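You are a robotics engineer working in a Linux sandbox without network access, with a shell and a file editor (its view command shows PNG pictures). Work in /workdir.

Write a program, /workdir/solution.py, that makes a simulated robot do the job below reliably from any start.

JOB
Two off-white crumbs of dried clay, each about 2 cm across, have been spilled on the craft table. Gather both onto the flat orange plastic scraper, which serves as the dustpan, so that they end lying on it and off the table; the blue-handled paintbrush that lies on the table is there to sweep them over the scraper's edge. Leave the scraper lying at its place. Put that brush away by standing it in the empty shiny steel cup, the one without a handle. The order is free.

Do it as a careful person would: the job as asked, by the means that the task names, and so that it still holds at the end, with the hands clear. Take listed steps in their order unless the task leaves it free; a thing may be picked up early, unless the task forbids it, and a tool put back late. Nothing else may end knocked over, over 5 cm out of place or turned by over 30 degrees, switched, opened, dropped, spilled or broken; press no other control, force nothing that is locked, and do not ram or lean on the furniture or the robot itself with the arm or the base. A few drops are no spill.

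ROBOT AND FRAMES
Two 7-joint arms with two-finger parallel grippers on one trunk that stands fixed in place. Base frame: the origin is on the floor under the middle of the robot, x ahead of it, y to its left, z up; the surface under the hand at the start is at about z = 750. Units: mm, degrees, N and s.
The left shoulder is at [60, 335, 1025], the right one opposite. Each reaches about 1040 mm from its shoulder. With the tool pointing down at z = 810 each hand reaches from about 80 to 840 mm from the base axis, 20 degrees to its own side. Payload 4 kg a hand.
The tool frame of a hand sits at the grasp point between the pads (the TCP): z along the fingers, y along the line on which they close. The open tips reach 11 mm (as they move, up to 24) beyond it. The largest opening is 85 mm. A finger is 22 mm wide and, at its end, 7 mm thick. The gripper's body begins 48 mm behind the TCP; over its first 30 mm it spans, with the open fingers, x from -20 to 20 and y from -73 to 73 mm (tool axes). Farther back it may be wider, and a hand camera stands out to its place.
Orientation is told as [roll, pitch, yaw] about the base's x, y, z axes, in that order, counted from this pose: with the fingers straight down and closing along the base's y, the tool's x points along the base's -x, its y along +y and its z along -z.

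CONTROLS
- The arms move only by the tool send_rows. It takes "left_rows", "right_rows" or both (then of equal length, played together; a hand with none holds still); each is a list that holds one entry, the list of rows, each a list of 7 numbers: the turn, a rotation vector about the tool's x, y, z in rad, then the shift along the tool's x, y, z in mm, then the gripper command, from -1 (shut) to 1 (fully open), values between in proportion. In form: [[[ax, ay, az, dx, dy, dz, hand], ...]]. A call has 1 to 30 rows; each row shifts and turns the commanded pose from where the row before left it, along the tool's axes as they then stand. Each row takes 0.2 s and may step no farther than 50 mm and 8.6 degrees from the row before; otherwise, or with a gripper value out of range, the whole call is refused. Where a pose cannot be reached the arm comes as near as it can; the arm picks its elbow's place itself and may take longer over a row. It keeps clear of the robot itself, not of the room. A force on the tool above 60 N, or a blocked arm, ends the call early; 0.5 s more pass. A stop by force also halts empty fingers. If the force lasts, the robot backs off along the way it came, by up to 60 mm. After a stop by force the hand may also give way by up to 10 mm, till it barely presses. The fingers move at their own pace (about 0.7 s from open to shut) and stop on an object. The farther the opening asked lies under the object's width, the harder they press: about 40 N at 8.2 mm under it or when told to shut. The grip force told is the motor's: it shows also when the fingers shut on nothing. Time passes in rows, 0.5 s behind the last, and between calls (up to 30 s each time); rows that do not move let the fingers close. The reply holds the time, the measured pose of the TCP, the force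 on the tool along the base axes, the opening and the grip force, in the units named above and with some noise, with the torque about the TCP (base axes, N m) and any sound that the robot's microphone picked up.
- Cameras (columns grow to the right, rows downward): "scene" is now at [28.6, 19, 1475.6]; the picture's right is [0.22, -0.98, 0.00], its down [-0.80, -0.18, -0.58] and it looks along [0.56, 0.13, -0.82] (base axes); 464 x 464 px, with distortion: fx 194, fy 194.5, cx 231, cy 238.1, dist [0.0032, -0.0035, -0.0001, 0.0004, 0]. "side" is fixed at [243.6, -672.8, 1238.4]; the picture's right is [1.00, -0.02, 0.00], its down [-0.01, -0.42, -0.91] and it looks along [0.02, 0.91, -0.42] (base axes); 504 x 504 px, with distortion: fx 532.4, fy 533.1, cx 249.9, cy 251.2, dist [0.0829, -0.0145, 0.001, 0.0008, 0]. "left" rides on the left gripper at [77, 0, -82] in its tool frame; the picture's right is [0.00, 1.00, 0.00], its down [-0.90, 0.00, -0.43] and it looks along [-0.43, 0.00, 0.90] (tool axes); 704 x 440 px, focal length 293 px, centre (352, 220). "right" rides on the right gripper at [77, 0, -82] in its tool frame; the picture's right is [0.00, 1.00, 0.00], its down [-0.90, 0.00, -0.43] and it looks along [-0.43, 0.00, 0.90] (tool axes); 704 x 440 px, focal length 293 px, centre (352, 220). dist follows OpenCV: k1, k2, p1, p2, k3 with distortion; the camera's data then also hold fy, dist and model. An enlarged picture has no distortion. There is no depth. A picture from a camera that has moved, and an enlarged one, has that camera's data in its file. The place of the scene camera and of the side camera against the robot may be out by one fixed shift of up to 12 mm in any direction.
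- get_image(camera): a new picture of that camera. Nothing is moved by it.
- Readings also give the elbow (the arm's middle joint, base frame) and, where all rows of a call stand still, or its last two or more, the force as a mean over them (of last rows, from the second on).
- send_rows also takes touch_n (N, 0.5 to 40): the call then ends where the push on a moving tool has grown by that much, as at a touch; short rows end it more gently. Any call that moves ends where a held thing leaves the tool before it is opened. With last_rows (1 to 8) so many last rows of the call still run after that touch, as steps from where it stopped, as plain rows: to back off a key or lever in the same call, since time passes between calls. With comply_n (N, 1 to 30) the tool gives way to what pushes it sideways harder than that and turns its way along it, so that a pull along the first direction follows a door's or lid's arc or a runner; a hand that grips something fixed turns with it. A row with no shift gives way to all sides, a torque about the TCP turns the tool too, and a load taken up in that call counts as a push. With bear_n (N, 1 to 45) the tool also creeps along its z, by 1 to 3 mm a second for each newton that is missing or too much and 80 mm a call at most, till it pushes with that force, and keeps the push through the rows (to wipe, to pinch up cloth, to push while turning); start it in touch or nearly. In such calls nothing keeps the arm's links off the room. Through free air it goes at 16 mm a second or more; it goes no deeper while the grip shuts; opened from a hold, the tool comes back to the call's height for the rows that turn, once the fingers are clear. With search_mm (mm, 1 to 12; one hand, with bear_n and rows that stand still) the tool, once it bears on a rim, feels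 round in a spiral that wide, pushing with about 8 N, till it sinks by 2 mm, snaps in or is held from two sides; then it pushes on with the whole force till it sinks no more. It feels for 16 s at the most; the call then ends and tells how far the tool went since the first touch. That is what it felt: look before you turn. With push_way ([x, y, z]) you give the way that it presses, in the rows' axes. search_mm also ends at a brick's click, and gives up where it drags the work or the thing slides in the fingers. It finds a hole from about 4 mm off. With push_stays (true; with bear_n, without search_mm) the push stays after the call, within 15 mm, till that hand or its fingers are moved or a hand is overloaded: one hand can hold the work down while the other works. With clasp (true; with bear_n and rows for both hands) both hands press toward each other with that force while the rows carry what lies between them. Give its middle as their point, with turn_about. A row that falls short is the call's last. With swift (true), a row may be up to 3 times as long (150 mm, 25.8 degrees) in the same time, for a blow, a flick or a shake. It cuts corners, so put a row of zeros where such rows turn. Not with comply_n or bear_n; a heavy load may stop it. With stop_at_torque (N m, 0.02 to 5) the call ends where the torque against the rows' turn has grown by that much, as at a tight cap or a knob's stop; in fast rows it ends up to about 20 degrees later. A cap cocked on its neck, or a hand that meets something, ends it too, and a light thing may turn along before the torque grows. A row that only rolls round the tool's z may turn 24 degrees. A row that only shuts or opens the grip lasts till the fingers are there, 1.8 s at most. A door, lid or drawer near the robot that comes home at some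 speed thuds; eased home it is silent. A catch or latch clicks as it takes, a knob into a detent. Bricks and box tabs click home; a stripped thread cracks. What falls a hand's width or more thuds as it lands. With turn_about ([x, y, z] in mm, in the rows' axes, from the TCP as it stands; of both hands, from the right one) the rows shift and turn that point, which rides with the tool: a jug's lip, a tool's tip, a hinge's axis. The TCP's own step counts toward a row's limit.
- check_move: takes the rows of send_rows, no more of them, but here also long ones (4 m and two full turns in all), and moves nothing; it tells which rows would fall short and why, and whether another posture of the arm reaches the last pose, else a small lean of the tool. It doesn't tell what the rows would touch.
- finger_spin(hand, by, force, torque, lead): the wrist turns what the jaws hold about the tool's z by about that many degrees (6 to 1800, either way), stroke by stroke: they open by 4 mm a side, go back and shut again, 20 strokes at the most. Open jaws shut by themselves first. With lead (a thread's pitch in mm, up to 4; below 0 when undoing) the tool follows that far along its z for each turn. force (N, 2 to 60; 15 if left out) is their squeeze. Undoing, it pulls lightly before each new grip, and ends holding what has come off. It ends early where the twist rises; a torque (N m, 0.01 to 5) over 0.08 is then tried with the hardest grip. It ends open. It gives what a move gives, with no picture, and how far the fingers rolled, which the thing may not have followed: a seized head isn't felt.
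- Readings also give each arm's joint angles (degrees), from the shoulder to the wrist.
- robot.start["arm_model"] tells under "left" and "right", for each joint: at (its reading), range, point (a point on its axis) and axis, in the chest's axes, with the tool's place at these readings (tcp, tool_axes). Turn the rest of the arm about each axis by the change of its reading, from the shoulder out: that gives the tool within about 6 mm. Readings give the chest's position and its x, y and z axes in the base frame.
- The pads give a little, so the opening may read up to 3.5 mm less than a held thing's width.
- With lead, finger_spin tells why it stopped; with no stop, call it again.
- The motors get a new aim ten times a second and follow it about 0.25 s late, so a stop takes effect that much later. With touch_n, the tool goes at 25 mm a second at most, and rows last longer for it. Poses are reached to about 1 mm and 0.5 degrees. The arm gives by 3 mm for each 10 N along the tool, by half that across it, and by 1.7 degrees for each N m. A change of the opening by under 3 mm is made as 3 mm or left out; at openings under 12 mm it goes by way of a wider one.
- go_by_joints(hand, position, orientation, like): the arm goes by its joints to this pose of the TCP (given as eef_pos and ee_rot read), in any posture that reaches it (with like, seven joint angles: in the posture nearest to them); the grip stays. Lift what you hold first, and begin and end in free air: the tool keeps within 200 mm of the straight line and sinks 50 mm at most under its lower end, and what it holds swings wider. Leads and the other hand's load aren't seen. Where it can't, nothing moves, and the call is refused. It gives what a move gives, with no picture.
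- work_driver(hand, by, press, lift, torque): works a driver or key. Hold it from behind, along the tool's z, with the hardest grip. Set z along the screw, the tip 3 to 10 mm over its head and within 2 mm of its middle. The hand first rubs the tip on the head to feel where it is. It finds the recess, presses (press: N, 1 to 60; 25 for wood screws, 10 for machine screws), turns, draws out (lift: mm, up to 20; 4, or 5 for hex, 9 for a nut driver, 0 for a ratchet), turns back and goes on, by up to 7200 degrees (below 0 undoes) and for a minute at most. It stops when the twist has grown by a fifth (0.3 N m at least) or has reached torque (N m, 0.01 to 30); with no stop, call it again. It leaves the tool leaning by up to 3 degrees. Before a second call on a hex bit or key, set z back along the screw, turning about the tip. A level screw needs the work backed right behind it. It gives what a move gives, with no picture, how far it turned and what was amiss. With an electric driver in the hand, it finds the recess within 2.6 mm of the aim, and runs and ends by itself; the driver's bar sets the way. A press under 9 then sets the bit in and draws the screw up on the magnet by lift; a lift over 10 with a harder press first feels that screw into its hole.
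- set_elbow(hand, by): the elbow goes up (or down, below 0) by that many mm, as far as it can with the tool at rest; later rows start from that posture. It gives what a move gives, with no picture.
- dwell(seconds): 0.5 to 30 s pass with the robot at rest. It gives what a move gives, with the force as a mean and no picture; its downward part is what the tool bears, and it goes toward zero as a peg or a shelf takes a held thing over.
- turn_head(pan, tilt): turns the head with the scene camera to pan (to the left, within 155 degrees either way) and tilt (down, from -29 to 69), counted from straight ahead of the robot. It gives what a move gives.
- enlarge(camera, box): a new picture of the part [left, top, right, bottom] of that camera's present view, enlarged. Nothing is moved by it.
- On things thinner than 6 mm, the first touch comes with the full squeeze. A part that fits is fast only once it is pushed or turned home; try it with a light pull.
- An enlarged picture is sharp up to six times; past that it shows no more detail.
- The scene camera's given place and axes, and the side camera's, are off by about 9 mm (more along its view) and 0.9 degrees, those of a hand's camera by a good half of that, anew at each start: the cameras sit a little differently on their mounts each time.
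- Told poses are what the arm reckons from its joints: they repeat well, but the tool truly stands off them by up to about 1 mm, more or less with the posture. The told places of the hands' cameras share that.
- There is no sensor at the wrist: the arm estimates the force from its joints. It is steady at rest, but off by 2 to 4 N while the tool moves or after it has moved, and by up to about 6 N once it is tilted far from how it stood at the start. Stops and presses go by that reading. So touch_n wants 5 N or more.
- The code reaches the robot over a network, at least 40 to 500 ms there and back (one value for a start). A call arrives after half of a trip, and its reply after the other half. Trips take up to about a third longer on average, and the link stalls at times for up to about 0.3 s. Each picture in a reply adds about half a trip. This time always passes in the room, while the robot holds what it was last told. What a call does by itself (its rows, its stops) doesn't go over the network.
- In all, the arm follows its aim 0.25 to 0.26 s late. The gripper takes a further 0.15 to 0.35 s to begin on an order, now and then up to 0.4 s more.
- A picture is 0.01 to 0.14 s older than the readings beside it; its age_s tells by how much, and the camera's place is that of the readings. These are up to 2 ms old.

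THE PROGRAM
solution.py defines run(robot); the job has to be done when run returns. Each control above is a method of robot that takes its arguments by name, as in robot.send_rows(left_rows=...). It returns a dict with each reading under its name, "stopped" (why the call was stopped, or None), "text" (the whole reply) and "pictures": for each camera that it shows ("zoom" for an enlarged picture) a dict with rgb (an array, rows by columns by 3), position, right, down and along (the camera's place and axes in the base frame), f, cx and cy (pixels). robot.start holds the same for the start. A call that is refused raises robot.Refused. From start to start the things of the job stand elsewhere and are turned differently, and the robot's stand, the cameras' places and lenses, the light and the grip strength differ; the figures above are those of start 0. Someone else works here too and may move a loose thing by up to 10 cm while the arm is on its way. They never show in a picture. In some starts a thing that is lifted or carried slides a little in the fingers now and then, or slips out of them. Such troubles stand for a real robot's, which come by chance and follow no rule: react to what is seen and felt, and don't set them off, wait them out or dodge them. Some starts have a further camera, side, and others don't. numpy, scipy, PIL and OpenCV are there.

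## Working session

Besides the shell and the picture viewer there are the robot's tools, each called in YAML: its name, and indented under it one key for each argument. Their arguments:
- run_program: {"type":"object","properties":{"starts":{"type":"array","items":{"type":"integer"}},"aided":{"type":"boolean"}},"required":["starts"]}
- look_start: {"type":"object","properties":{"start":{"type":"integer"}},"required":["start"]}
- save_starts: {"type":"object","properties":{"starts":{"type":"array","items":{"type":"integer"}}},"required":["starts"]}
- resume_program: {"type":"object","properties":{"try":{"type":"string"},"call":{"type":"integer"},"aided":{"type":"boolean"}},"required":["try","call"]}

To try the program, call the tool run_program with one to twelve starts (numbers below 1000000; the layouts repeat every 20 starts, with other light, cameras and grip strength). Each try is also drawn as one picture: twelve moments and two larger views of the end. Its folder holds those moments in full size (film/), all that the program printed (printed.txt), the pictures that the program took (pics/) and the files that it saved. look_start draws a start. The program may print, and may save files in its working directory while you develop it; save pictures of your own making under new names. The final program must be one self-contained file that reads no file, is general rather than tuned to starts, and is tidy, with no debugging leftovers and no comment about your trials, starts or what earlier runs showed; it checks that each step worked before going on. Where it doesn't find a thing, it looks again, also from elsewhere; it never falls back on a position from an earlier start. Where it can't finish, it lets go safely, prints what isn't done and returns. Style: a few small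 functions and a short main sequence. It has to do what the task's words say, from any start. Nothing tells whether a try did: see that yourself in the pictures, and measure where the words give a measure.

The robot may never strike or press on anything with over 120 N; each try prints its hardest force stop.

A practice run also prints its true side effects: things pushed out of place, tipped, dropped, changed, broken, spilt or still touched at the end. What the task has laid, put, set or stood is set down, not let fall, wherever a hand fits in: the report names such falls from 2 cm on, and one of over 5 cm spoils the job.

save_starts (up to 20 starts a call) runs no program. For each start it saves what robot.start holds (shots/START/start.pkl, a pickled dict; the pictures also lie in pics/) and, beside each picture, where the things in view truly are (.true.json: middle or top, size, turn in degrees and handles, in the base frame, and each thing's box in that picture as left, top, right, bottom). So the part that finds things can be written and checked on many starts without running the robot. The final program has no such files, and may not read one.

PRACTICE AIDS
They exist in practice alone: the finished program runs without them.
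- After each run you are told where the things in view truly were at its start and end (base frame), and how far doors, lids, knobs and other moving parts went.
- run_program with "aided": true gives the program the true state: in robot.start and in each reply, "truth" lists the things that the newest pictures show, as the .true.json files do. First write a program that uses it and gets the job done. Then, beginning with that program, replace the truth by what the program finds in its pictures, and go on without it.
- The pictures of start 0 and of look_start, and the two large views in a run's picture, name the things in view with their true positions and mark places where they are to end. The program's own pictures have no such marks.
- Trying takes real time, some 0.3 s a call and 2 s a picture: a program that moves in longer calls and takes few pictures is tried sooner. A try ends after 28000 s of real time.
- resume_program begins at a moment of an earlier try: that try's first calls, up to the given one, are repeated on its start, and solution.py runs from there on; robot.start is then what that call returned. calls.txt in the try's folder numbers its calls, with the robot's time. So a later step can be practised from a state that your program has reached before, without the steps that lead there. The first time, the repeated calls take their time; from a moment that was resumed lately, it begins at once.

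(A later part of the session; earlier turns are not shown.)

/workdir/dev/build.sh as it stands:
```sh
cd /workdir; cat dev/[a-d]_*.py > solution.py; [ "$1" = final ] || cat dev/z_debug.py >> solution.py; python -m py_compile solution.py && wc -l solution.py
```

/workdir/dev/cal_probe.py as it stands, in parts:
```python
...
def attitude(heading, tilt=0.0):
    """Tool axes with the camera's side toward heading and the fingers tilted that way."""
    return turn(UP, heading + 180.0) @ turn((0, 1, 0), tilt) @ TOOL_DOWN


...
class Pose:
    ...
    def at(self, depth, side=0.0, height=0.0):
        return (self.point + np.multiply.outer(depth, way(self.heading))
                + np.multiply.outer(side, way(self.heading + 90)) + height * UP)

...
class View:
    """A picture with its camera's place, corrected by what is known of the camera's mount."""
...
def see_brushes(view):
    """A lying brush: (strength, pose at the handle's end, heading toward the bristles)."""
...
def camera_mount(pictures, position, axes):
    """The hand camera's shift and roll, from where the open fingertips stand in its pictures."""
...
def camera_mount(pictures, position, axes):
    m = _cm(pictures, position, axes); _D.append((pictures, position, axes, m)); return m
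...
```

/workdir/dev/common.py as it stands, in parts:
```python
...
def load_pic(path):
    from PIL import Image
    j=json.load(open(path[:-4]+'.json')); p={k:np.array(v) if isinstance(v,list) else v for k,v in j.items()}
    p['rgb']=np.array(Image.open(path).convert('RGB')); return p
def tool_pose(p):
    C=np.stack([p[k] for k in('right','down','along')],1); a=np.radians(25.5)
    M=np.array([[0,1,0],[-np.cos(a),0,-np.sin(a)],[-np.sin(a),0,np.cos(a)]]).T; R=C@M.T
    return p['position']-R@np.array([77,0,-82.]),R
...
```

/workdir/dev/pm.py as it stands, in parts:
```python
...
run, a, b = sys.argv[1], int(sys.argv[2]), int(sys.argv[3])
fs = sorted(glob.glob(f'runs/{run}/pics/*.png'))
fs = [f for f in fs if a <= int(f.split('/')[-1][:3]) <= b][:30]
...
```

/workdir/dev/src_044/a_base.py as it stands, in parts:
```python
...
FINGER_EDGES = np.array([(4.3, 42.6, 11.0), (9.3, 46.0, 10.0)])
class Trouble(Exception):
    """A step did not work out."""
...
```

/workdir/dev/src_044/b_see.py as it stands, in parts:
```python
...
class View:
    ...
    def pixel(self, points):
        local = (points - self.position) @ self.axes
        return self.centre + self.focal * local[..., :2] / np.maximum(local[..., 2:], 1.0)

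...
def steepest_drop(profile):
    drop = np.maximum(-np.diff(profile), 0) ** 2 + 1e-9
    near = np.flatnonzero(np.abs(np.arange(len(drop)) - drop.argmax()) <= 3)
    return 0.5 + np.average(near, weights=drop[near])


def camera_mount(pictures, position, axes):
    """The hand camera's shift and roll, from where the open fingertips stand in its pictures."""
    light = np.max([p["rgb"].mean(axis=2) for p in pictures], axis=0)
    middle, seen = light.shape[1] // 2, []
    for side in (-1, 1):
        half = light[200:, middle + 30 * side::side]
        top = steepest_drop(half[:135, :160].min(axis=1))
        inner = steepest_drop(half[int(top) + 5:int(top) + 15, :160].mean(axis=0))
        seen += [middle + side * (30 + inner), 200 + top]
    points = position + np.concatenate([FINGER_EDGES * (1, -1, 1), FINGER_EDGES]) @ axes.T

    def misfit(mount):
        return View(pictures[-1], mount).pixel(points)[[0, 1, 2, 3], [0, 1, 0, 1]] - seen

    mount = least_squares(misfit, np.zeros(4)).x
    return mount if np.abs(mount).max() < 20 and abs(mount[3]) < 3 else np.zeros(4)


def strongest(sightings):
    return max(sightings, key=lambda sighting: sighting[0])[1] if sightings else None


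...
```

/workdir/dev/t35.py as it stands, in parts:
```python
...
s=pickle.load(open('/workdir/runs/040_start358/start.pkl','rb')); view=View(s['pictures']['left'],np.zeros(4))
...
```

View /workdir/dev/m1.png

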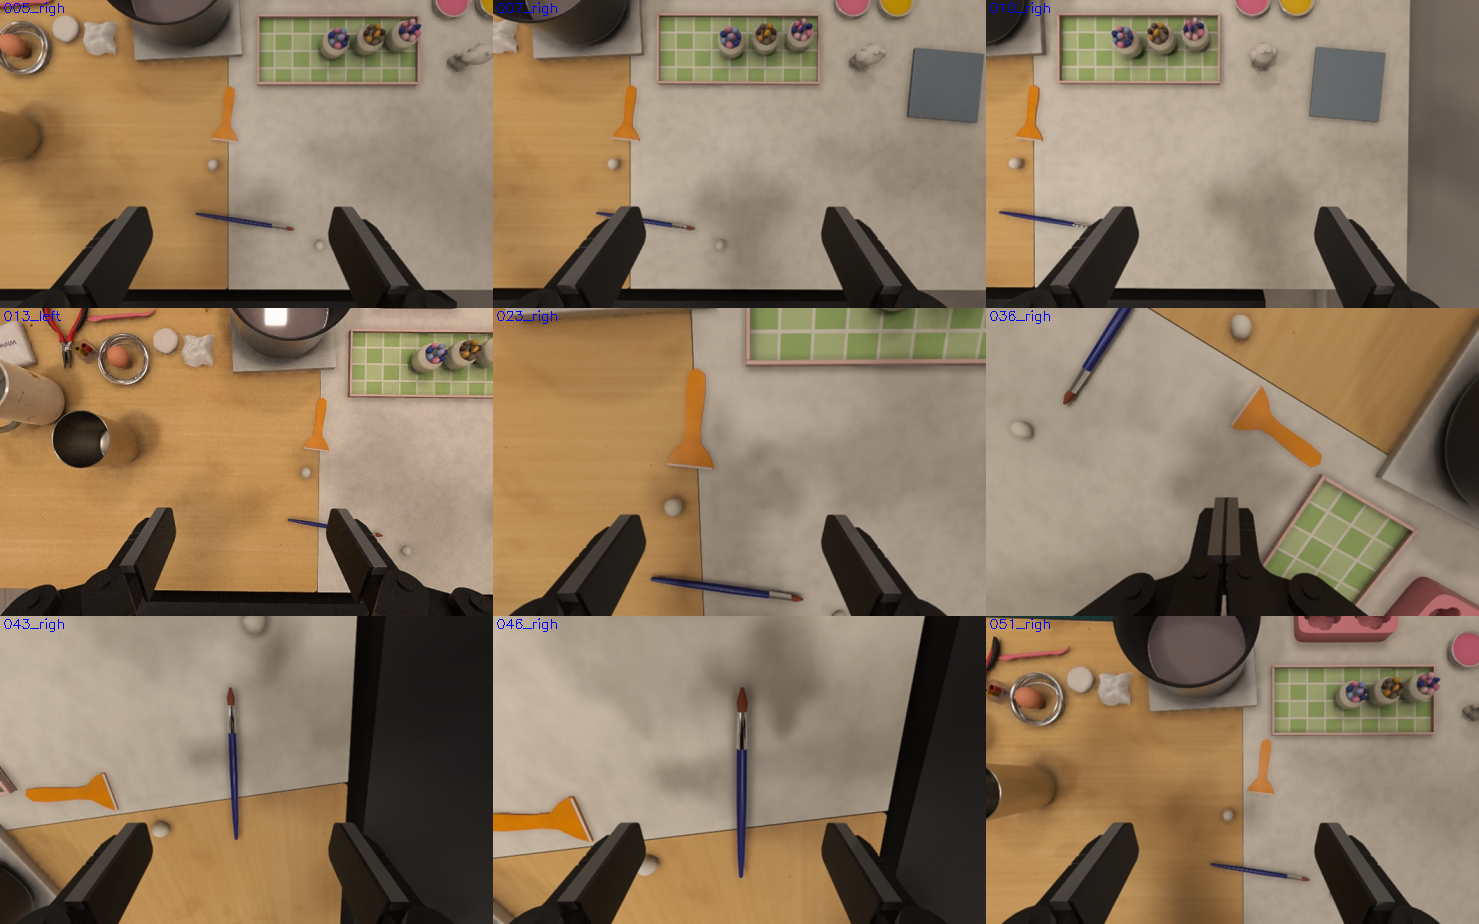

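```bash
cd /workdir && cat runs/057_start95017/pics/046_right.json; echo; cat dev/t39.py | head -60; cat dev/cal_probe.py; cat dev/z_debug.py
```

```text
{"position": [300.3, -182.4, 913.2], "right": [-0.9887, 0.1501, 0.001], "down": [0.136, 0.8925, 0.4302], "along": [0.0637, 0.4255, -0.9027], "f": 293.4, "cx": 352.0, "cy": 220.0, "age_s": 0.021}
exec(open('/workdir/dev/common.py').read())
def old_mount(pictures, position, axes):
    C=np.array([(-7.0, 42.6, 11.0), (9.3, 46.0, 10.0)])
    light = np.max([p["rgb"].mean(axis=2) for p in pictures], axis=0); seen=[]
    for side in (-1, 1):
        half = light[200:, 352 + 30 * side::side]; top = steepest_drop(half[:135, :160].min(axis=1))
        seen += [352 + side * (30 + steepest_drop(half[int(top) + 8:int(top) + 38, :160].min(axis=0))), 200 + top]
    c = position + np.concatenate([C * (1, -1, 1), C]) @ axes.T
    return least_squares(lambda m: View(pictures[-1], m).pixel(c)[[0, 1, 2, 3], [0, 1, 0, 1]] - seen, np.zeros(4)).x
E=[];Dm=[]
for d in sorted(glob.glob('/workdir/runs/042_*')):
    for pictures,position,axes,m in pickle.load(open(d+'/cal.pkl','rb')):
        o=old_mount(pictures,position,axes); Dm.append(camera_mount(pictures,position,axes)-o)
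    row=[]
    for name,m,p,T in pickle.load(open(d+'/close.pkl','rb')):
        t=[t for t in T if t['name']=='blue paintbrush'][0]; b=strongest(see_brushes(View(p,m)))
        if b is None: row.append(name[0]+' MISS'); continue
        e=np.array(b.local(np.array(t['centre'])))-(87.5,0); E.append(e); row.append('%s %4.1f,%4.1f'%(name[0],*e))
    print(d[-3:],' | '.join(row))
print('err mean',np.mean(E,0),'sd',np.std(E,0)); Dm=np.array(Dm); print('new-old median',np.median(Dm,0).round(2),'largest',np.sort(np.abs(Dm).max(1))[-4:])
"""Sweep two clay crumbs onto the scraper with the paintbrush, then stand the brush in the cup.

One hand sweeps with the side of the brush's head and looks through its own camera before and after
every stroke. The other hand pins the scraper while a crumb goes over its edge.
Lengths are in mm and angles in degrees; points are in the base frame unless said otherwise.
"""
from collections import namedtuple
from functools import partial
from itertools import cycle, islice, product

import cv2
import numpy as np
from scipy.ndimage import grey_closing
from scipy.optimize import least_squares
from scipy.sparse.csgraph import dijkstra
from scipy.spatial.transform import Rotation

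TABLE = 750.0
UP = np.array([0.0, 0.0, 1.0])

# The things of the job.
CUP_TOP, CUP_RADIUS = TABLE + 90, 41.0
BRUSH_LENGTH, HEAD_LENGTH, BRISTLE_LENGTH, BRUSH_RADIUS = 175.0, 40.0, 15.0, 4.0
CRUMB_TOP, CRUMB_RADIUS = TABLE + 15, 10.0
CLUTTER_TOP = TABLE + 125
# The scraper's half width at each depth behind its edge.
SCRAPER = np.array([(0, 23.7), (4, 23.7), (13.5, 19.1), (26.5, 8.8), (40.5, 7.2), (74, 9.4),
                    (92.5, 7.6), (97, 0)])

# The robot. Balls are (x, y, z, radius) in tool axes; posts are (x, y, radius, top).
TOOL_DOWN = np.diag([-1.0, 1.0, -1.0])
UPPER_ARM, FOREARM, WRIST_BACK, ARM_RADIUS = 420.0, 314.0, 309.5, 70.0
SHORTEST_SPAN, LONGEST_SPAN = 262.0, 708.0    # from the shoulder to the wrist
HAND_BALLS = np.array([(0, 0, 11, 13), (0, 16, -10, 15), (0, -16, -10, 15), (0, 34, -32, 18),
                       (0, -34, -32, 18), (0, 48, -52, 20), (0, -48, -52, 20), (0, 0, -80, 42),
                       (0, 0, -130, 46), (0, 0, -185, 48), (0, 0, -245, 50), (0, 0, -305, 58),
                       (80, 0, -97, 26), (-50, 0, -100, 28), (70, 0, -165, 34)], float)
ROBOT_POSTS = [(60, 335, 82, 1500), (60, -335, 82, 1500), (0, 0, 55, 1500)]
# Points of an open fingertip on the inner and on the upper edge that a hand's camera shows.
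FINGER_EDGES = np.array([(4.3, 42.6, 11.0), (9.3, 46.0, 10.0)])


class Trouble(Exception):
    """A step did not work out."""


class OutOfReach(Trouble):
    """A move was not made, since the arm cannot make it."""


# ---------------------------------------------------------------- geometry

def wrap(degrees):
    return (degrees + 180.0) % 360.0 - 180.0


def bearing(vector):
    return np.degrees(np.arctan2(vector[..., 1], vector[..., 0]))


def way(degrees):
    angle = np.radians(degrees)
    return np.stack([np.cos(angle), np.sin(angle), np.zeros_like(angle)], axis=-1)


def at_height(points, z):
    return points + np.multiply.outer(z - points[..., 2], UP)


def gap(a, b):
    return np.linalg.norm(a[..., :2] - b[..., :2], axis=-1)


def off_line(points, start, end):
    """Distance, seen from above, from points to the line between start and end."""
    line, offset = (end - start)[..., :2], (points - start)[..., :2]
    part = np.clip((offset * line).sum(-1) / np.maximum((line * line).sum(-1), 1e-6), 0, 1)
    return np.linalg.norm(offset - part[..., None] * line, axis=-1)


def angle_between(a, b):
    return np.degrees(np.arctan2(np.linalg.norm(np.cross(a, b), axis=-1), (a * b).sum(-1)))


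def plane(xs, ys, z):
    return np.stack(np.broadcast_arrays(xs[:, None], ys[None, :], z), axis=-1)


def combinations(*choices):
    return [column.ravel() for column in np.meshgrid(*choices, indexing="ij")]


def turn(axis, degrees):
    return Rotation.from_rotvec(np.radians(degrees)[..., None] * axis).as_matrix()


def attitude(heading, tilt=0.0):
    """Tool axes with the camera's side toward heading and the fingers tilted that way."""
    return turn(UP, heading + 180.0) @ turn((0, 1, 0), tilt) @ TOOL_DOWN


def placed(position, axes, points):
    """Base-frame places of points given in tool axes, for one pose or many."""
    return position[..., None, :] + points[:, :3] @ np.swapaxes(axes, -1, -2)


def apart(first, second):
    """The least gap between two sets of balls."""
    offsets = first[..., :, None, :3] - second[..., None, :, :3]
    gaps = np.linalg.norm(offsets, axis=-1) - first[..., :, None, 3] - second[..., None, :, 3]
    return gaps.min(axis=(-1, -2))


def fingertip(axes):
    """The point of the shut fingertips that meets a table first (tool axes)."""
    return np.array([10.0, 6.5, 0.0]) * np.tanh(-9 * axes[..., 2, :]) + 24.0 * UP


class Pose:
    """A place on the table with a heading; depth runs along the heading, side to its left."""

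    def __init__(self, point, heading):
        self.point, self.heading = at_height(point, TABLE), float(heading)

    def at(self, depth, side=0.0, height=0.0):
        return (self.point + np.multiply.outer(depth, way(self.heading))
                + np.multiply.outer(side, way(self.heading + 90)) + height * UP)

    def shifted(self, shift):
        return Pose(self.point + shift, self.heading)

    def local(self, points):
        offset = points - self.point
        return offset @ way(self.heading), offset @ way(self.heading + 90)


def scraper_margin(scraper, points):
    """How far points lie inside the scraper's outline; below zero outside it."""
    depth, side = scraper.local(points)
    slant = np.where((depth > 4) & (depth < 27), 0.82, 1.0)
    inward = slant * (np.interp(depth, *SCRAPER.T) - np.abs(side))
    ends = np.minimum(depth, SCRAPER[-1, 0] - depth)
    return np.where((inward < 0) & (ends < 0), -np.hypot(inward, ends), np.minimum(inward, ends))


# ---------------------------------------------------------------- seeing

def sample(image, pixels):
    """An image's values at a table of pixels."""
    parts = np.array_split(pixels.astype(np.float32), 1 + len(pixels) // 30000)
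    return np.concatenate([cv2.remap(image, part, None, cv2.INTER_LINEAR, borderMode=cv2.BORDER_REPLICATE)
                           for part in parts])


class View:
    """A picture with its camera's place, corrected by what is known of the camera's mount."""

    def __init__(self, picture, mount):
        self.image = np.log(picture["rgb"].astype(np.float32) + 10)
        self.axes = np.stack([picture[k] for k in ("right", "down", "along")], axis=1)
        self.position = picture["position"] + self.axes @ mount[:3]
        self.axes = self.axes @ turn(UP, mount[3])
        self.focal = picture["f"]
        self.centre = np.array([picture["cx"], picture["cy"]]) - 0.5

    def pixel(self, points):
        local = (points - self.position) @ self.axes
        return self.centre + self.focal * local[..., :2] / np.maximum(local[..., 2:], 1.0)

    def point(self, pixels, z):
        slope = (np.asarray(pixels, float) - self.centre) / self.focal
        ray = slope @ self.axes[:, :2].T + self.axes[:, 2]
        return self.position + ray * (z - self.position[2]) / ray[..., 2:]

    def sees(self, points, margin=4):
        pixels = self.pixel(points)
        return ((pixels > margin) & (pixels < np.array(self.image.shape[1::-1]) - margin)).all(-1)

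    def colours(self, points):
        """Log colours at an array of points."""
        return sample(self.image, self.pixel(points).reshape(-1, points.shape[-2], 2)).reshape(points.shape)

    def from_above(self, z, cell=1.0):
        """A grid of points at one height round the picture's middle, and its colours."""
        middle, half = self.point(self.centre, z), 0.95 * (self.position[2] - z)
        grid = plane(*(np.arange(v - half, v + half, cell) for v in middle[:2]), z)
        return grid, cv2.GaussianBlur(self.colours(grid), (0, 0), 0.8)


def peaks(grid, strength, least, size):
    """(strength, middle) of the strongest places in a map."""
    found = []
    while strength.max() > least and len(found) < 6:
        peak = np.unravel_index(strength.argmax(), strength.shape)
        distance = gap(grid, grid[peak])
        near = distance < size / 2.5
        weight = np.maximum(strength[near] - 0.8 * strength[peak], 0)
        found.append((float(strength[peak]), weight @ grid[near] / weight.sum()))
        strength[distance < size] = 0
    return found


RADII, SPOKES = np.arange(0.5, 14, dtype=np.float32), way(np.arange(0, 360, 11.25))[:, :2]


def circles(view, points, radii):
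    """Pixels of circles round each point, square to the line of sight."""
    rays = points - view.position
    first = np.cross(rays, view.axes[:, 0])
    middles = view.pixel(points)[:, None]
    spans = np.stack([view.pixel(points + axis / np.linalg.norm(axis, axis=1, keepdims=True))
                      for axis in (first, np.cross(rays, first))], axis=1) - middles
    offsets = np.multiply.outer(radii, SPOKES).reshape(-1, 2)
    return np.float32(offsets) @ np.float32(spans) + np.float32(middles)


def roundness(shades):
    """How much of a crisp round outline shows in shades on circles, from 0 to 1."""
    outward = np.abs(shades[:, 7:] - shades[:, 5:-2]) / 2
    arcs = 4 * np.pi * RADII[:, None] / len(SPOKES)
    onward = np.abs(np.roll(shades, 1, 2) - np.roll(shades, -1, 2)) / arcs
    edge = np.maximum(outward - 2 * onward[:, 6:-1], 0)
    edge = np.max([edge[:, :-2], edge[:, 1:-1], edge[:, 2:]], axis=0)
    return (edge / (edge + 0.01)).mean(axis=2).max(axis=1)


def dome_likeness(shades):
    """How well shades on circles fall off like those of a dome, against what is left over."""
    radii = RADII[:shades.shape[1], None] * np.ones(len(SPOKES))
    weights = np.sqrt(radii / radii.sum()).ravel()
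    shapes = np.stack([radii ** 0, radii * SPOKES[:, 0], radii * SPOKES[:, 1], -radii ** 2.5])
    basis = np.linalg.qr((shapes.reshape(4, -1) * weights).T)[0]
    values = shades.reshape(len(shades), -1) * weights
    parts = values @ basis
    rest = (values ** 2).sum(axis=1) - (parts ** 2).sum(axis=1)
    return parts[:, 3] * np.sign(basis[0, 3]) / np.sqrt(np.abs(rest) + 0.012 ** 2)


def see_crumbs(view, allowed, least):
    """Crumbs are pale, round and domed, with the light table or the scraper round them."""
    distance = view.position[2] - TABLE
    middle, offsets = view.point(view.centre, TABLE), np.arange(-230, 230, max(distance / 160, 1.4))
    grid = plane(middle[0] + offsets, middle[1] + offsets, TABLE + 7)
    chosen = view.sees(grid, 12) & allowed(grid)
    if not chosen.any():
        return []
    inside, outside = (sample(view.image, circles(view, grid[chosen], radius)) for radius in (2.5, 14.0))
    red, _, blue = inside.mean(axis=1).T
    ground = np.percentile(outside[..., 0], 30, axis=1)
    light = np.minimum(red, ground) - np.percentile(view.image[..., 0], 80)
    shade = cv2.GaussianBlur(view.image[..., 1:].mean(axis=2), (0, 0), max(0.45 * view.focal / distance, 0.5))
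    shades = sample(shade, circles(view, grid[chosen], RADII)).reshape(-1, len(RADII), len(SPOKES))
    dome = np.max([dome_likeness(shades[:, :size]) for size in (7, 8, 10)], axis=0)
    strength = np.zeros(chosen.shape)
    strength[chosen] = (roundness(shades) + np.clip(dome, 0, 3) / 10) * ((light > -0.8) & (red - blue < 0.5))
    return peaks(grid, strength, least, 15)


def see_cups(view):
    """The steel cup is dark just inside its rim, nearly all the way round."""
    cell = 1.5
    grid, colours = view.from_above(CUP_TOP, cell)
    outside, inside = (np.stack([np.roll(colours[..., 0], np.rint(spoke * radius / cell).astype(int), (0, 1))
                                 for spoke in SPOKES[::2]])
                       for radius in (CUP_RADIUS + 3.5, CUP_RADIUS - 4.5))
    darker = cv2.GaussianBlur(np.sort(outside - inside, axis=0)[:8].mean(axis=0), (0, 0), 1.0)
    return peaks(grid, darker * view.sees(grid, 30), 0.05, CUP_RADIUS)


def see_brushes(view):
    """A lying brush: (strength, pose at the handle's end, heading toward the bristles)."""
    grid, colours = view.from_above(TABLE + BRUSH_RADIUS)
    blueness = colours[..., 2] - colours[..., 0]
    blue = (blueness - cv2.blur(blueness, (41, 41)) > 0.3) & (blueness > 0) & view.sees(grid)
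    _, labels, stats, _ = cv2.connectedComponentsWithStats(
        cv2.dilate(blue.astype(np.uint8), np.ones((5, 5))))
    found = []
    for label in 1 + np.flatnonzero(stats[1:, cv2.CC_STAT_AREA] > 600):
        patch = (labels == label) & blue
        points = grid[patch & (blueness > 0.35 * np.percentile(blueness[patch], 75))]
        if len(points) < 300:
            continue
        line = Pose(points.mean(axis=0), bearing(np.linalg.eigh(np.cov(points[:, :2].T))[1][:, 1]))
        along, across = line.local(points)
        if abs(np.ptp(along) - (BRUSH_LENGTH - HEAD_LENGTH)) > 16 or across.std() > 3.5:
            continue
        ends = [Pose(line.at(along.max()), line.heading), Pose(line.at(along.min()), line.heading + 180)]
        heads = [streak(view, end) for end in ends]
        end = ends[int(np.argmax(heads))]
        found.append((abs(heads[0] - heads[1]), Pose(end.at(HEAD_LENGTH - BRUSH_LENGTH), end.heading)))
    return found


def streak(view, line):
    """How much a line of the brush head's length stands out from the table beside it."""
    left, middle, right = view.colours(np.stack(
        [line.at(np.arange(4, HEAD_LENGTH - 3), side, BRUSH_RADIUS) for side in (8, 0, -8)]))
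    return float(np.minimum(np.abs(middle - left), np.abs(middle - right)).max(axis=1).mean())


def see_scrapers(view):
    """The scraper: (strength, pose at the middle of its edge, heading toward the handle)."""
    cell = 2.0
    grid, colours = view.from_above(TABLE + 2, cell)
    disc = cv2.getStructuringElement(cv2.MORPH_ELLIPSE, (17, 17))
< truncated lines 327-1386 >
...= self.line_up(stroke)
        if index is not None:
            goal = scene.scraper.at(*by_scraper)
            first, last, axes = scene.stroke_poses(scene.crumbs[index], goal, stroke.hold)
            stroke.arm.brush_along([first, last], axes, last + 10 * way(bearing(first - last)))
            self.look_after(stroke.arm, index, goal)

    def pin(self, entry, by_scraper, index):
        """Presses the free hand on the scraper's handle, unless something has moved meanwhile."""
        scene, pinner = self.scene, entry.pinner
        pinner.jaws(0)
        self.travel(pinner, entry.position + 25 * UP, entry.axes)
        view = entry.stroke.arm.look()
        self.notice_crumb(view, index, 8, 0.6)
        self.notice_scraper(view)
        position = at_height(scene.scraper.at(*by_scraper), entry.position[2])
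        if scene.entry_goals(scene.crumbs[index])[1] > 5 or gap(position, entry.position) > 8:
            return False
        if abs(pinner.touch_down(position, entry.axes)) > 4:
            raise Trouble("the finger did not come down on the scraper")
        pinner.press_down(18)
        self.touched = scene.scraper
        return True

    def roll_over_edge(self, stroke, crumb):
        """Sweeps a crumb up to the scraper's edge and rolls it over; gives the place where it should land."""
        depth, side = self.scene.scraper.local(crumb)
        depth = min(depth, 0.0)     # one that stands up on the edge looks farther in than it is
        start = self.scene.scraper.at(depth, side)
        goal, _ = self.scene.entry_goals(start)
        first, last, axes = self.scene.stroke_poses(start, goal, stroke.hold)
        forward = way(bearing(last - first))
        at_edge = first + forward * (LEAD + AT_EDGE - depth)
        low, high = (at_edge + on * forward + up * UP for on, up in (RAMP_START, RAMP_END))
        points = [at_height(first, low[2]), low, high + lag(stroke.hold) * forward]
        stroke.arm.brush_along(points, axes, first)
        return goal

    def sweep_over_edge(self, entry):
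        """Pins the scraper with the free hand while the brush takes a crumb over its edge."""
        arm, by_scraper = entry.stroke.arm, self.scene.scraper.local(entry.position)
        index = self.line_up(entry.stroke, entry.position)
        if index is None:
            return
        waiting, goal = (arm.position, arm.axes), self.scene.crumbs[index]
        try:
            if self.pin(entry, by_scraper, index):
                goal = self.roll_over_edge(entry.stroke, self.scene.crumbs[index])
        finally:
            if np.linalg.norm(arm.position - waiting[0]) > 12:
                arm.attempt([(at_height(arm.position, waiting[0][2]), waiting[1]), waiting], 15.0)
            entry.pinner.lift(25)
            self.park(entry.pinner)
        self.look_after(arm, index, goal)

    def crumbs_are_aboard(self):
        """Looks at the scraper from above; tells whether both crumbs lie well on it."""
        self.look_for([0, 1])
        return self.scene.margins().min() > SAFE_MARGIN - 1

    def shift_scraper(self, slide):
        """Draws the scraper along under a fingertip."""
        if slide.arm is self.holder:
            return self.lay_down(slide.arm)
        self.find_scraper()
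        self.put_fingers_down(slide)
        self.touched = self.scene.scraper
        slide.arm.press_down(6, slide.shift)
        slide.arm.lift(40)
        self.scene.move_scraper(self.scene.scraper.shifted(slide.shift))
        self.find_scraper()

    def note_drift(self):
        if self.touched:
            self.drift += self.scene.scraper.at(48) - self.touched.at(48)
        self.touched = None

    def return_scraper(self):
        """Whether the scraper lies at its place; if not, takes a step toward that."""
        self.note_drift()
        if np.linalg.norm(self.drift) < 14:
            return True
        slide = self.scene.plan_shift(self.arms, self.holder, -self.drift)
        if slide is None:
            raise Trouble("the scraper cannot be slid back to its place")
        self.shift_scraper(slide)
        return False

    def gather(self):
        """Does the next thing toward having both crumbs on the scraper; tells whether that is done."""
        self.note_drift()
        action = self.scene.plan(self.arms, self.holder)
        if action is None:
            return self.return_scraper() and self.crumbs_are_aboard()
        if isinstance(action, Slide):
            self.shift_scraper(action)
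        elif isinstance(action, Entry):
            if self.has_brush(action.stroke.arm):
                self.sweep_over_edge(action)
        elif self.has_brush(action.arm):
            self.sweep(action)
        return False

    # ------------------------------------------------------------ putting away

    def stand_brush(self, arm):
        """Stands the brush in the cup on its handle's end and lets go; tells whether it got so far."""
        cost, position, axes = self.scene.plan_stand(arm)
        if not np.isfinite(cost):
            raise Trouble("no hand can get at the cup")
        heading, tilts = bearing(axes[:, 2]), np.linspace(15, 90 - LEAN, 8)
        above, drawn = position + 112 * UP - 12 * way(heading), position - 50 * axes[:, 2]
        raising = arm.tilting(above, heading, tilts)
        down = [(at_height(above, position[2] + 45), axes), (position + 12 * UP, axes)]
        self.bring(arm, *raising[0])
        if not arm.can_follow(raising + down + [(position, axes), (drawn, axes), (drawn + 130 * UP, axes)]):
            arm.give_up(position, axes)
        try:
            arm.follow(raising)
            if not self.still_seated(arm.look(), 1.8):
                return False
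            arm.follow(down, 12.0)
            arm.attempt([(position, axes)], 2.0, touch_n=8)
            if arm.position[2] > position[2] + 8:
                raise Trouble("the brush did not go down to the cup's floor")
            arm.jaws(40)
            self.holder = None
            arm.follow([(drawn, axes)], 10.0)
            return True
        finally:
            arm.attempt([(at_height(arm.position, position[2] + 130), arm.axes)], 25.0)
            arm.attempt(arm.tilting(arm.position, heading, tilts[::-1]))

    def put_away(self):
        """Does the next thing toward having the brush in the cup; tells whether it stands there."""
        arm = min(self.arms, key=lambda arm: self.scene.plan_stand(arm)[0] + 300 * (arm is not self.holder))
        if not self.has_brush(arm):
            return False
        self.find_cup()
        if not self.stand_brush(arm):
            return False
        if not brush_in_cup(self.look_down(self.scene.cup, 270.0), self.scene.cup):
            raise Trouble("the brush does not stand in the cup")
        return True

    def clear_hands(self):
        """Lays the brush down if a hand still has it, and takes both hands away."""
        if self.holder:
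            self.lay_down(self.holder)
        self.park_both()
        return True

    # ------------------------------------------------------------ troubles

    def park_both(self):
        for arm in sorted(self.arms, key=lambda arm: -arm.position[1] * arm.side):
            self.park(arm)

    def lift_hands(self):
        """Lifts the hands clear, and finds out whether one still has the brush."""
        for arm in self.arms:
            if arm.position[2] < TABLE + 250:
                arm.lift(min(130.0, TABLE + 270 - arm.position[2]))
        if self.holder and self.holder.reading("width") < 4:
            self.holder = None

    def carry_out(self, step, most, name):
        """Repeats a step until it tells that it is done, and starts afresh after a trouble."""
        remedy, troubles = None, []
        for _ in range(most):
            try:
                if remedy:
                    remedy()
                remedy = None
                if step():
                    return True
            except (Trouble, self.robot.Refused) as trouble:
                self.lift_hands()
                if isinstance(trouble, OutOfReach) and not remedy:
                    remedy = self.park_both
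                else:
                    remedy = self.survey
                    troubles.append(trouble)
            if len(troubles) > 7:
                break
        print(f"Not done: {name} ({troubles[-1] if troubles else 'it took too many steps'}).")
        return False


def run(robot):
    job = Job(robot)
    if job.carry_out(job.survey, 3, "any part of the job"):
        if not job.carry_out(job.gather, 80, "gathering the crumbs onto the scraper"):
            job.carry_out(job.return_scraper, 5, "leaving the scraper at its place")
        job.carry_out(job.put_away, 15, "standing the brush in the cup")
    job.carry_out(job.clear_hands, 5, "taking the hands away")


import pickle
_cm = camera_mount
_D = []
def camera_mount(pictures, position, axes):
    m = _cm(pictures, position, axes); _D.append((pictures, position, axes, m)); return m
def run(robot):
    job = Job(robot); job.survey(); out = []
    for arm in job.arms:
        b = job.scene.brush
        position, axes = GRIP.lying(b.at(BRUSH_LENGTH), b.heading)
        try:
            job.bring(arm, position + 110 * UP, axes); p = arm.picture(); out.append((arm.name, arm.mount, p, arm.reply["truth"]))
            if job.scene.pick_cost(arm, GRIP, b.at(BRUSH_LENGTH), b.heading) < 400:
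                job.bring(arm, position + 55 * UP, axes); p = arm.picture(); out.append((arm.name, arm.mount, p, arm.reply["truth"]))
        except Trouble: pass
    job.park_both()
    pickle.dump(_D, open("cal.pkl", "wb")); pickle.dump(out, open("close.pkl", "wb"))


# ======== development logging only
import pickle as _pickle
np.set_printoptions(precision=1, suppress=True, linewidth=200)
_LOG = open('log.txt', 'w'); _S = {'t': 0, 'truth': {}, 'n': 0, 'looks': [], 'job': None, 'ctx': [], 'elbow': 0}
def _log(*a):
    print('%3.0f #%d' % (_S['t'], _S['n']), *a, file=_LOG, flush=True)
class _Spy:
    def __init__(s, r): s.r = r; s.start = r.start; s.Refused = r.Refused
    def __getattr__(s, k):
        def f(**kw):
            t0 = _S['t']
            try: o = getattr(s.r, k)(**kw)
            except s.r.Refused as e:
                _log('   REFUSED', k, str(e)[:150]); raise
            _S['n'] += 1
            if k == 'go_by_joints':
                J = np.array(o[kw['hand'] + '_joint angles'])
                if np.abs(J - kw['like']).max() > 50 or _S.get('verbose'): _log('   GBJ %.1fs' % (o['time_s'] - t0), J.round(), np.round(kw['like']))
            _S['t'] = o.get('time_s', _S['t'])
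            for t in o.get('truth') or []:
                nm = t['name']
                if nm == 'clay crumb': nm += '%d' % t['size'][0]
                if nm in ('clay crumb20', 'clay crumb17', 'blue paintbrush', 'orange plastic scraper', 'steel tool cup'): _S['truth'][nm] = dict(t, n=_S['n'])
            if k == 'check_move' and 'fall short' in o['text']: _log('   CHK', o['text'][:170].replace('\n', ' ').replace('would fall short', '').replace('(1 is at the shoulder)', ''))
            if o.get('stopped') and ('touch_n' not in kw or 'left the' in o['stopped']): _log('   STOP', o['stopped'][:90])
            if 'heard' in o.get('text', ''): _log('   SOUND', [l for l in o['text'].split('\n') if 'heard' in l])
            return o
        return f
def _m(job): return ' m%d,%d' % tuple(job.marks) if job.holder and job.marks is not None else ''
def _state(job):
    sc = job.scene; T = _S['truth']
    if sc is None: return ''
    out = ' '.join('(%.0f,%.0f)' % sc.scraper.local(c) for c in sc.crumbs) + _m(job) + ' miss%d' % job.misses * bool(job.misses)
    if 'orange plastic scraper' in T:
        s = T['orange plastic scraper']; P = Pose(np.array(s['centre']) - 48.5 * way(s['yaw']), s['yaw'])
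        out += ' | T ' + ' '.join('(%.0f,%.0f%s)' % (*P.local(np.array(T[k]['centre'])), ' t%d' % T[k]['tilt'] if T[k]['tilt'] > 3 else '') for k in ('clay crumb20', 'clay crumb17') if k in T)
        out += ' S%.0f,%.0f,%.0f' % (*s['centre'][:2], s['yaw'])
    return out
def _fmt(a):
    if isinstance(a, Arm): return a.name[0]
    if isinstance(a, Grip): return 'G%.0f/%.0f' % (a.reach, a.angle)
    if isinstance(a, Stroke): return '%s %d,%d>%d,%d s%d r%d%s' % (a.arm.name[0], *a.crumb[:2], *a.goal[:2], *a.hold[:2], ' tip' * bool(a.hold[2] < 15))
    if isinstance(a, Entry): return 'c%d %s' % (a.cost, _fmt(a.stroke))
    if isinstance(a, Slide): return 'c%d %s %s' % (a.cost, a.arm.name[0], a.shift[:2])
    return str(a)
def _wrap(name):
    f = getattr(Job, name)
    def g(self, *a):
        _S['job'] = self; _S['ctx'].append(name)
        try: r = f(self, *a)
        except Trouble as e:
            _log(name, *map(_fmt, a), '!!', str(e)[:90]); raise
        finally: _S['ctx'].pop()
        if name in ('pick_up', 'lay_down', 'stand_brush'): _log(name, *map(_fmt, a), r if r is not None else '', _m(self))
        elif name not in ('find_cup', 'put_away', 'clear_hands'): _log(name, *map(_fmt, a), r if r is not None else '', _state(self))
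        return r
    setattr(Job, name, g)
for _n in ('survey', 'pick_up', 'lay_down', 'sweep', 'find_cup', 'stand_brush', 'sweep_over_edge', 'look_for', 'shift_scraper', 'free_brush', 'put_away', 'clear_hands'): _wrap(_n)
_td = Arm.touch_down
def _td2(self, p, a):
    r = _td(self, p, a)
    if abs(r) > 2.2: _log('   touch', self.name, '%.1f' % r, self.reading('force'), str(self.reply['stopped'])[:20])
    return r
Arm.touch_down = _td2
_pic = Arm.picture
def _pic2(self):
    p = _pic(self); j = _S['job']; sc = j and j.scene
    e = self.body(*self.measured(), HAND_BALLS)[-4, :3] - self.reading('elbow'); _S['elbow'] = max(_S['elbow'], np.linalg.norm(e))
    _S['looks'].append(dict(hand=self.name, at=np.array(p['position']), along=np.array(p['along']), mount=self.mount, pose=self.measured(), n=_S['n'], ctx=list(_S['ctx']), elbow=e,
        truth={k: dict(v) for k, v in _S['truth'].items()}, held=bool(j and j.holder is self), mark=j and j.marks, joints=self.reading('joint angles'),
        crumbs=sc and [c.copy() for c in sc.crumbs], scraper=sc and (sc.scraper.point, sc.scraper.heading), cup=sc and sc.cup, front=sc and sc.table.front))
    return p
Arm.picture = _pic2
_run = run
def run(robot):
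    try: _run(_Spy(robot))
    except Exception:
        import traceback; _log(traceback.format_exc()); raise
    finally: _pickle.dump(_S['looks'], open('looks.pkl', 'wb'))
    _log('end; elbow off %.0f' % _S['elbow'])
def _dump(sc, name):
    _pickle.dump(dict(table=sc.table.__dict__, cup=sc.cup, scraper=sc.scraper.__dict__, brush=sc.brush and sc.brush.__dict__, crumbs=sc.crumbs), open(name, 'wb'))
_plan = Scene.plan
def _plan2(self, *a):
    if not _S.get('dumped'): _S['dumped'] = 1; _dump(self, 'scene.pkl')
    try: return _plan(self, *a)
    except Trouble as e:
        _log('plan !!', e); _dump(self, 'noplan.pkl'); raise
Scene.plan = _plan2
```

```bash
cd /workdir; cat dev/common.py; cat > dev/t40.py <<'E'
exec(open('/workdir/dev/common.py').read())
def pic(run,n):
    f=glob.glob(f'/workdir/runs/{run}/pics/{n:03d}_*.png')[0]; j=json.load(open(f[:-3]+'json'))
    j={k:np.array(v) for k,v in j.items()}; j['rgb']=cv2.imread(f)[...,::-1].copy(); return j
run='057_start95017'
for ns,y in (((5,7,10),-400),((13,15,18),400)):
    ps=[pic(run,n) for n in ns]
    pos,ax=np.array([395.,y,1025]),attitude(0.,25.)
    print('cam in tool',(ps[-1]['position']-pos)@ax)
    m=camera_mount(ps,pos,ax); print(m)
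    if y<0: M=m
    for p in ps: print([(round(s,2),b.at(87.5).round(),round(b.heading)) for s,b in see_brushes(View(p,m))])
for n in (43,46):
    for m in (M,np.zeros(4)):
        print(n,[(round(s,2),b.at(87.5).round(),round(b.heading)) for s,b in see_brushes(View(pic(run,n),m))])
E
python dev/t40.py
```

```text
import glob,pickle,sys,os,json
exec(''.join(open(f).read() for f in sorted(glob.glob('/workdir/dev/[a-d]_*.py'))))
np.set_printoptions(precision=1,suppress=True,linewidth=200)
def datasets(pat='runs/*/data.pkl'):
    for f in sorted(glob.glob('/workdir/'+pat)):
        yield f.split('/')[-2],pickle.load(open(f,'rb'))
def truths(data):
    T={}
    for d in data:
        for t in d['truth']: T[t['name']+(str(int(t['size'][0])) if t['name']=='clay crumb' else '')]=t
    return T
def load_pic(path):
    from PIL import Image
    j=json.load(open(path[:-4]+'.json')); p={k:np.array(v) if isinstance(v,list) else v for k,v in j.items()}
    p['rgb']=np.array(Image.open(path).convert('RGB')); return p
def tool_pose(p):
    C=np.stack([p[k] for k in('right','down','along')],1); a=np.radians(25.5)
    M=np.array([[0,1,0],[-np.cos(a),0,-np.sin(a)],[-np.sin(a),0,np.cos(a)]]).T; R=C@M.T
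    return p['position']-R@np.array([77,0,-82.]),R
def load_scene(path):
    d=pickle.load(open(path,'rb')); t=Table.__new__(Table); t.__dict__.update(d['table'])
    mk=lambda q: q and Pose(q['point'],q['heading'])
    return Scene(t,d['cup'],mk(d['scraper']),mk(d['brush']),list(d['crumbs']))
def draw_scene(sc,name=''):
    T=sc.table; g=plane(T.XS,T.YS,TABLE); im=np.full(g.shape,255,np.uint8)
    im[T.distances<=0]=(90,90,90); im[g[...,0]<T.front]=(200,200,200); im[scraper_margin(sc.scraper,g)>0]=(0,140,255); im[gap(g,sc.cup)<41]=(60,60,60)
    if sc.brush: im[off_line(g,sc.brush.point,sc.brush.at(175))<4]=(255,0,0); im[gap(g,sc.brush.at(170))<6]=(0,0,255)
    for c in sc.crumbs: im[gap(g,c)<10]=(0,160,0)
    im=im[::-1,::-1][:,70:-70].copy(); cv2.putText(im,name,(3,14),0,0.5,(0,0,255),1); return im
class FakeRobot: start=pickle.load(open('/workdir/shots/0/start.pkl','rb'))
cam in tool [ 78.2   0.8 -82.7]
[0. 0. 0. 0.]
[(0.35, array([301., -81., 750.]), 261)]
[]
[]
cam in tool [ 78.4  -0.6 -81.6]
[-2.9 -1.5  3.7 -0.3]
[]
[]
[]
43 [(0.91, array([315., -80., 750.]), 261)]
43 [(0.91, array([315., -80., 750.]), 261)]
46 []
46 []
```

```bash
cd /workdir && cat > dev/t41.py <<'E'
exec(open('/workdir/dev/common.py').read())
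run='/workdir/runs/057_start95017/pics/'
ps=[load_pic(run+n+'_right.png') for n in ('005','007','010')]
pos,ax=tool_pose(ps[-1]); print(pos)
light = np.max([p["rgb"].mean(axis=2) for p in ps], axis=0)
middle, seen = light.shape[1] // 2, []
for side in (-1, 1):
    half = light[200:, middle + 30 * side::side]
    top = steepest_drop(half[:135, :160].min(axis=1))
    inner = steepest_drop(half[int(top) + 5:int(top) + 15, :160].mean(axis=0))
    seen += [middle + side * (30 + inner), 200 + top]
    print(half[:135, :160].min(axis=1).round()[60:125])
print(seen)
points = pos + np.concatenate([FINGER_EDGES * (1, -1, 1), FINGER_EDGES]) @ ax.T
print(View(ps[-1],np.zeros(4)).pixel(points))
print(least_squares(lambda m:View(ps[-1], m).pixel(points)[[0, 1, 2, 3], [0, 1, 0, 1]] - seen,np.zeros(4)).x)
im=cv2.cvtColor(light.astype(np.uint8),cv2.COLOR_GRAY2BGR)
for x,y in (seen[:2],seen[2:]): cv2.drawMarker(im,(int(x),int(y)),(0,0,255),0,15)
cv2.imwrite('/workdir/dev/m1.png',cv2.resize(im[190:,120:600],None,fx=2,fy=2))
E
python dev/t41.py
```

```text
[ 395.2 -400.6 1026.3]
[159. 159. 158. 157. 156. 155. 155. 154. 152. 151. 151. 150. 149. 149. 149. 149. 149. 147. 146. 145. 145. 145. 145. 143. 143. 142. 142. 141. 141. 141. 143. 143. 143. 141. 137.  69.  27.  27.  27.
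  30.  29.  29.  29.  30.  29.  30.  29.  29.  29.  29.  29.  30.  30.  31.  24.  31.  30.  31.  30.  30.  29.  29.  31.  30.  30.]
[149. 149. 148. 148. 150. 149. 148. 146. 145. 143. 143. 142. 142. 140. 140. 139. 139. 138. 138. 137. 137. 137. 136. 136. 136. 135. 134. 134. 133. 132. 133. 132. 131. 131. 132.  81.  29.  32.  30.
  30.  32.  31.  32.  30.  30.  30.  30.  30.  31.  31.  31.  31.  30.  30.  22.  25.  23.  25.  25.  25.  23.  25.  25.  23.  24.]
[np.float64(211.00596425374204), np.float64(294.77366597485434), np.float64(474.40282381232487), np.float64(295.01738540474133)]
[[243.  284.6]
 [231.2 275.7]
 [459.9 284.6]
 [471.8 275.7]]
[ 2.8 -2.1 20.3 -0. ]
```

View /workdir/dev/m1.png

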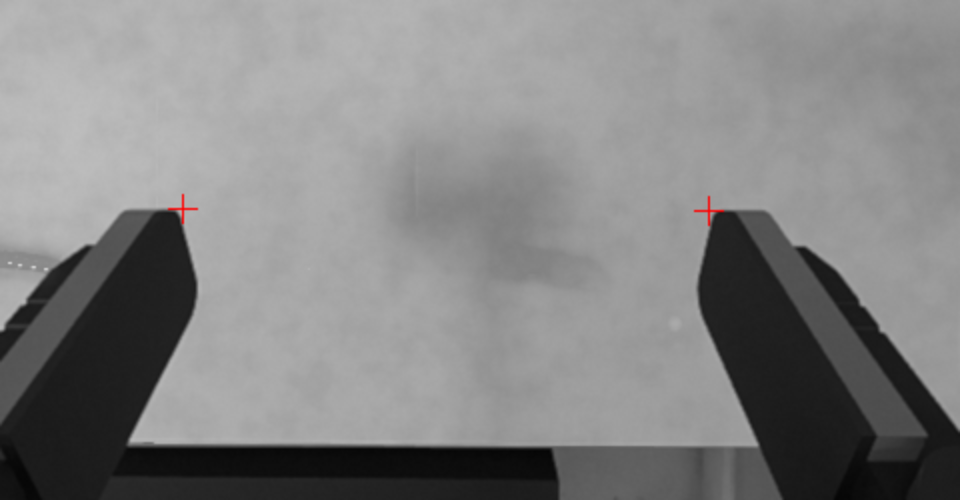

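```bash
cd /workdir && cat > dev/t42.py <<'E'
src=open('/workdir/dev/common.py').read()
exec(src)
import inspect,re
code=open('/workdir/dev/b_see.py').read()
i=code.index('def camera_mount'); j=code.index('def strongest')
exec(code[i:j].replace('return mount if np.abs(mount).max() < 20 and abs(mount[3]) < 3 else np.zeros(4)','return mount'))
seen={}
for d in sorted(glob.glob('/workdir/runs/0[2-9]*_start*')):
    st=int(d.split('start')[1])
    if int(d.split('/')[-1][:3])<26: continue
    fs=[f for f in sorted(glob.glob(d+'/pics/*.png')) if not f.split('/')[-1].startswith('000')][:6]
    if len(fs)<6: continue
    for g in (fs[:3],fs[3:]):
        hands={f.split('_')[-1] for f in g}
        if len(hands)>1: continue
        ps=[load_pic(f) for f in g]
        pos,ax=tool_pose(ps[-1])
        if abs(pos[2]-1025)>10: continue
        seen[st,hands.pop()]=camera_mount(ps,pos,ax)
M=np.array(list(seen.values())); print(len(M),'mean',M.mean(0),'sd',M.std(0),'min',M.min(0),'max',M.max(0))
for k in sorted(seen,key=lambda k:-abs(seen[k][2]))[:14]: print(k,seen[k])
print()
for k in sorted(seen,key=lambda k:-np.abs(seen[k][:2]).max())[:5]: print(k,seen[k])
E
python dev/t42.py
```

```text
182 mean [-0.3 -0.4  1.   0. ] sd [3.2 3.3 6.1 0.3] min [ -7.3  -8.3 -12.   -0.8] max [10.7  7.  20.3  1.2]
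(95017, 'right.png') [ 2.8 -2.1 20.3 -0. ]
(405, 'left.png') [-1.9  1.3 14.   0.3]
(496, 'left.png') [-4.2  4.2 13.5  0.4]
(418, 'right.png') [-0.8 -3.4 13.5 -0.1]
(455, 'right.png') [-4.2  1.7 13.1  0.2]
(93643, 'right.png') [-0.9 -1.9 12.6  0.1]
(420010, 'left.png') [-1.9  1.1 12.1 -0.2]
(472, 'right.png') [ -4.3  -0.7 -12.    0.3]
(603571, 'left.png') [ 0.9 -2.1 11.9  0.2]
(51813, 'left.png') [-2.7  1.3 11.8  0. ]
(123451, 'right.png') [  5.6   4.5 -11.7   0.3]
(466, 'left.png') [  0.6  -4.5 -11.7   0.3]
(409, 'right.png') [-2.1  5.6 11.6  0.4]
(460, 'right.png') [  0.1  -0.1 -11.5   0.5]

(74321, 'left.png') [10.7  1.9 -1.1 -0.1]
(31926, 'right.png') [-2.9 -8.3  2.2  0.6]
(5519, 'left.png') [ 3.5 -7.8  1.   0. ]
(462, 'left.png') [-3.4 -7.4  1.6  0.2]
(61200, 'right.png') [-7.3 -7.3  5.5  0.1]
```

```bash
cd /workdir && python - <<'E'
f='dev/b_see.py'; s=open(f).read()
old="""    return mount if np.abs(mount).max() < 20 and abs(mount[3]) < 3 else np.zeros(4)
"""
new="""    if (np.abs(mount) > MOUNT_PLAY).any():
        raise Trouble("a hand's fingertips do not show clearly in its camera")
    return mount
"""
assert old in s; open(f,'w').write(s.replace(old,new))
f='dev/a_base.py'; s=open(f).read()
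old="""FINGER_EDGES = np.array([(4.3, 42.6, 11.0), (9.3, 46.0, 10.0)])
"""
new=old+"""MOUNT_PLAY = (18.0, 18.0, 33.0, 3.0)    # the most that such a camera may be off: right, down, along, roll
"""
assert old in s; open(f,'w').write(s.replace(old,new))
E
sh dev/build.sh; python dev/t40.py; cat dev/show.sh
```

```text
1659 solution.py
cam in tool [ 78.2   0.8 -82.7]
[ 2.5 -1.9 21.6  0.3]
[(0.4, array([310., -79., 750.]), 261)]
[]
[]
cam in tool [ 78.4  -0.6 -81.6]
[-2.9 -1.5  3.7 -0.3]
[]
[]
[]
43 [(0.96, array([312., -78., 750.]), 261)]
43 [(0.91, array([315., -80., 750.]), 261)]
46 [(1.25, array([312., -77., 750.]), 261)]
46 []
sed -E 's/ m[0-9]+,[0-9]+//; s/sweep_over_edge/EDGE/' runs/$1/log.txt | grep -v "lay_down\|pick_up" | cut -c1-${2:-170}
```

save_starts:
  starts: [100001,100002,100003,100004,100005,100006,100007,100008,100009,100010,100011,100012,100013,100014,100015,100016,100017,100018,100019,100020]

```text
shots/100001: start.pkl, pics/000_scene.true.json, pics/000_right.true.json, pics/000_left.true.json, pics/000_side.true.json
shots/100002: start.pkl, pics/000_scene.true.json, pics/000_right.true.json, pics/000_left.true.json, pics/000_side.true.json
shots/100003: start.pkl, pics/000_scene.true.json, pics/000_right.true.json, pics/000_left.true.json, pics/000_side.true.json
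shots/100004: start.pkl, pics/000_scene.true.json, pics/000_right.true.json, pics/000_left.true.json, pics/000_side.true.json
shots/100005: start.pkl, pics/000_scene.true.json, pics/000_right.true.json, pics/000_left.true.json, pics/000_side.true.json
shots/100006: start.pkl, pics/000_scene.true.json, pics/000_right.true.json, pics/000_left.true.json, pics/000_side.true.json
shots/100007: start.pkl, pics/000_scene.true.json, pics/000_right.true.json, pics/000_left.true.json, pics/000_side.true.json
shots/100008: start.pkl, pics/000_scene.true.json, pics/000_right.true.json, pics/000_left.true.json, pics/000_side.true.json
shots/100009: start.pkl, pics/000_scene.true.json, pics/000_right.true.json, pics/000_left.true.json, pics/000_side.true.json
shots/100010: start.pkl, pics/000_scene.true.json, pics/000_right.true.json, pics/000_left.true.json, pics/000_side.true.json
shots/100011: start.pkl, pics/000_scene.true.json, pics/000_right.true.json, pics/000_left.true.json, pics/000_side.true.json
shots/100012: start.pkl, pics/000_scene.true.json, pics/000_right.true.json, pics/000_left.true.json, pics/000_side.true.json
shots/100013: start.pkl, pics/000_scene.true.json, pics/000_right.true.json, pics/000_left.true.json, pics/000_side.true.json
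shots/100014: start.pkl, pics/000_scene.true.json, pics/000_right.true.json, pics/000_left.true.json, pics/000_side.true.json
shots/100015: start.pkl, pics/000_scene.true.json, pics/000_right.true.json, pics/000_left.true.json, pics/000_side.true.json
shots/100016: start.pkl, pics/000_scene.true.json, pics/000_right.true.json, pics/000_left.true.json, pics/000_side.true.json
shots/100017: start.pkl, pics/000_scene.true.json, pics/000_right.true.json, pics/000_left.true.json, pics/000_side.true.json
shots/100018: start.pkl, pics/000_scene.true.json, pics/000_right.true.json, pics/000_left.true.json, pics/000_side.true.json
shots/100019: start.pkl, pics/000_scene.true.json, pics/000_right.true.json, pics/000_left.true.json, pics/000_side.true.json
shots/100020: start.pkl, pics/000_scene.true.json, pics/000_right.true.json, pics/000_left.true.json, pics/000_side.true.json
```

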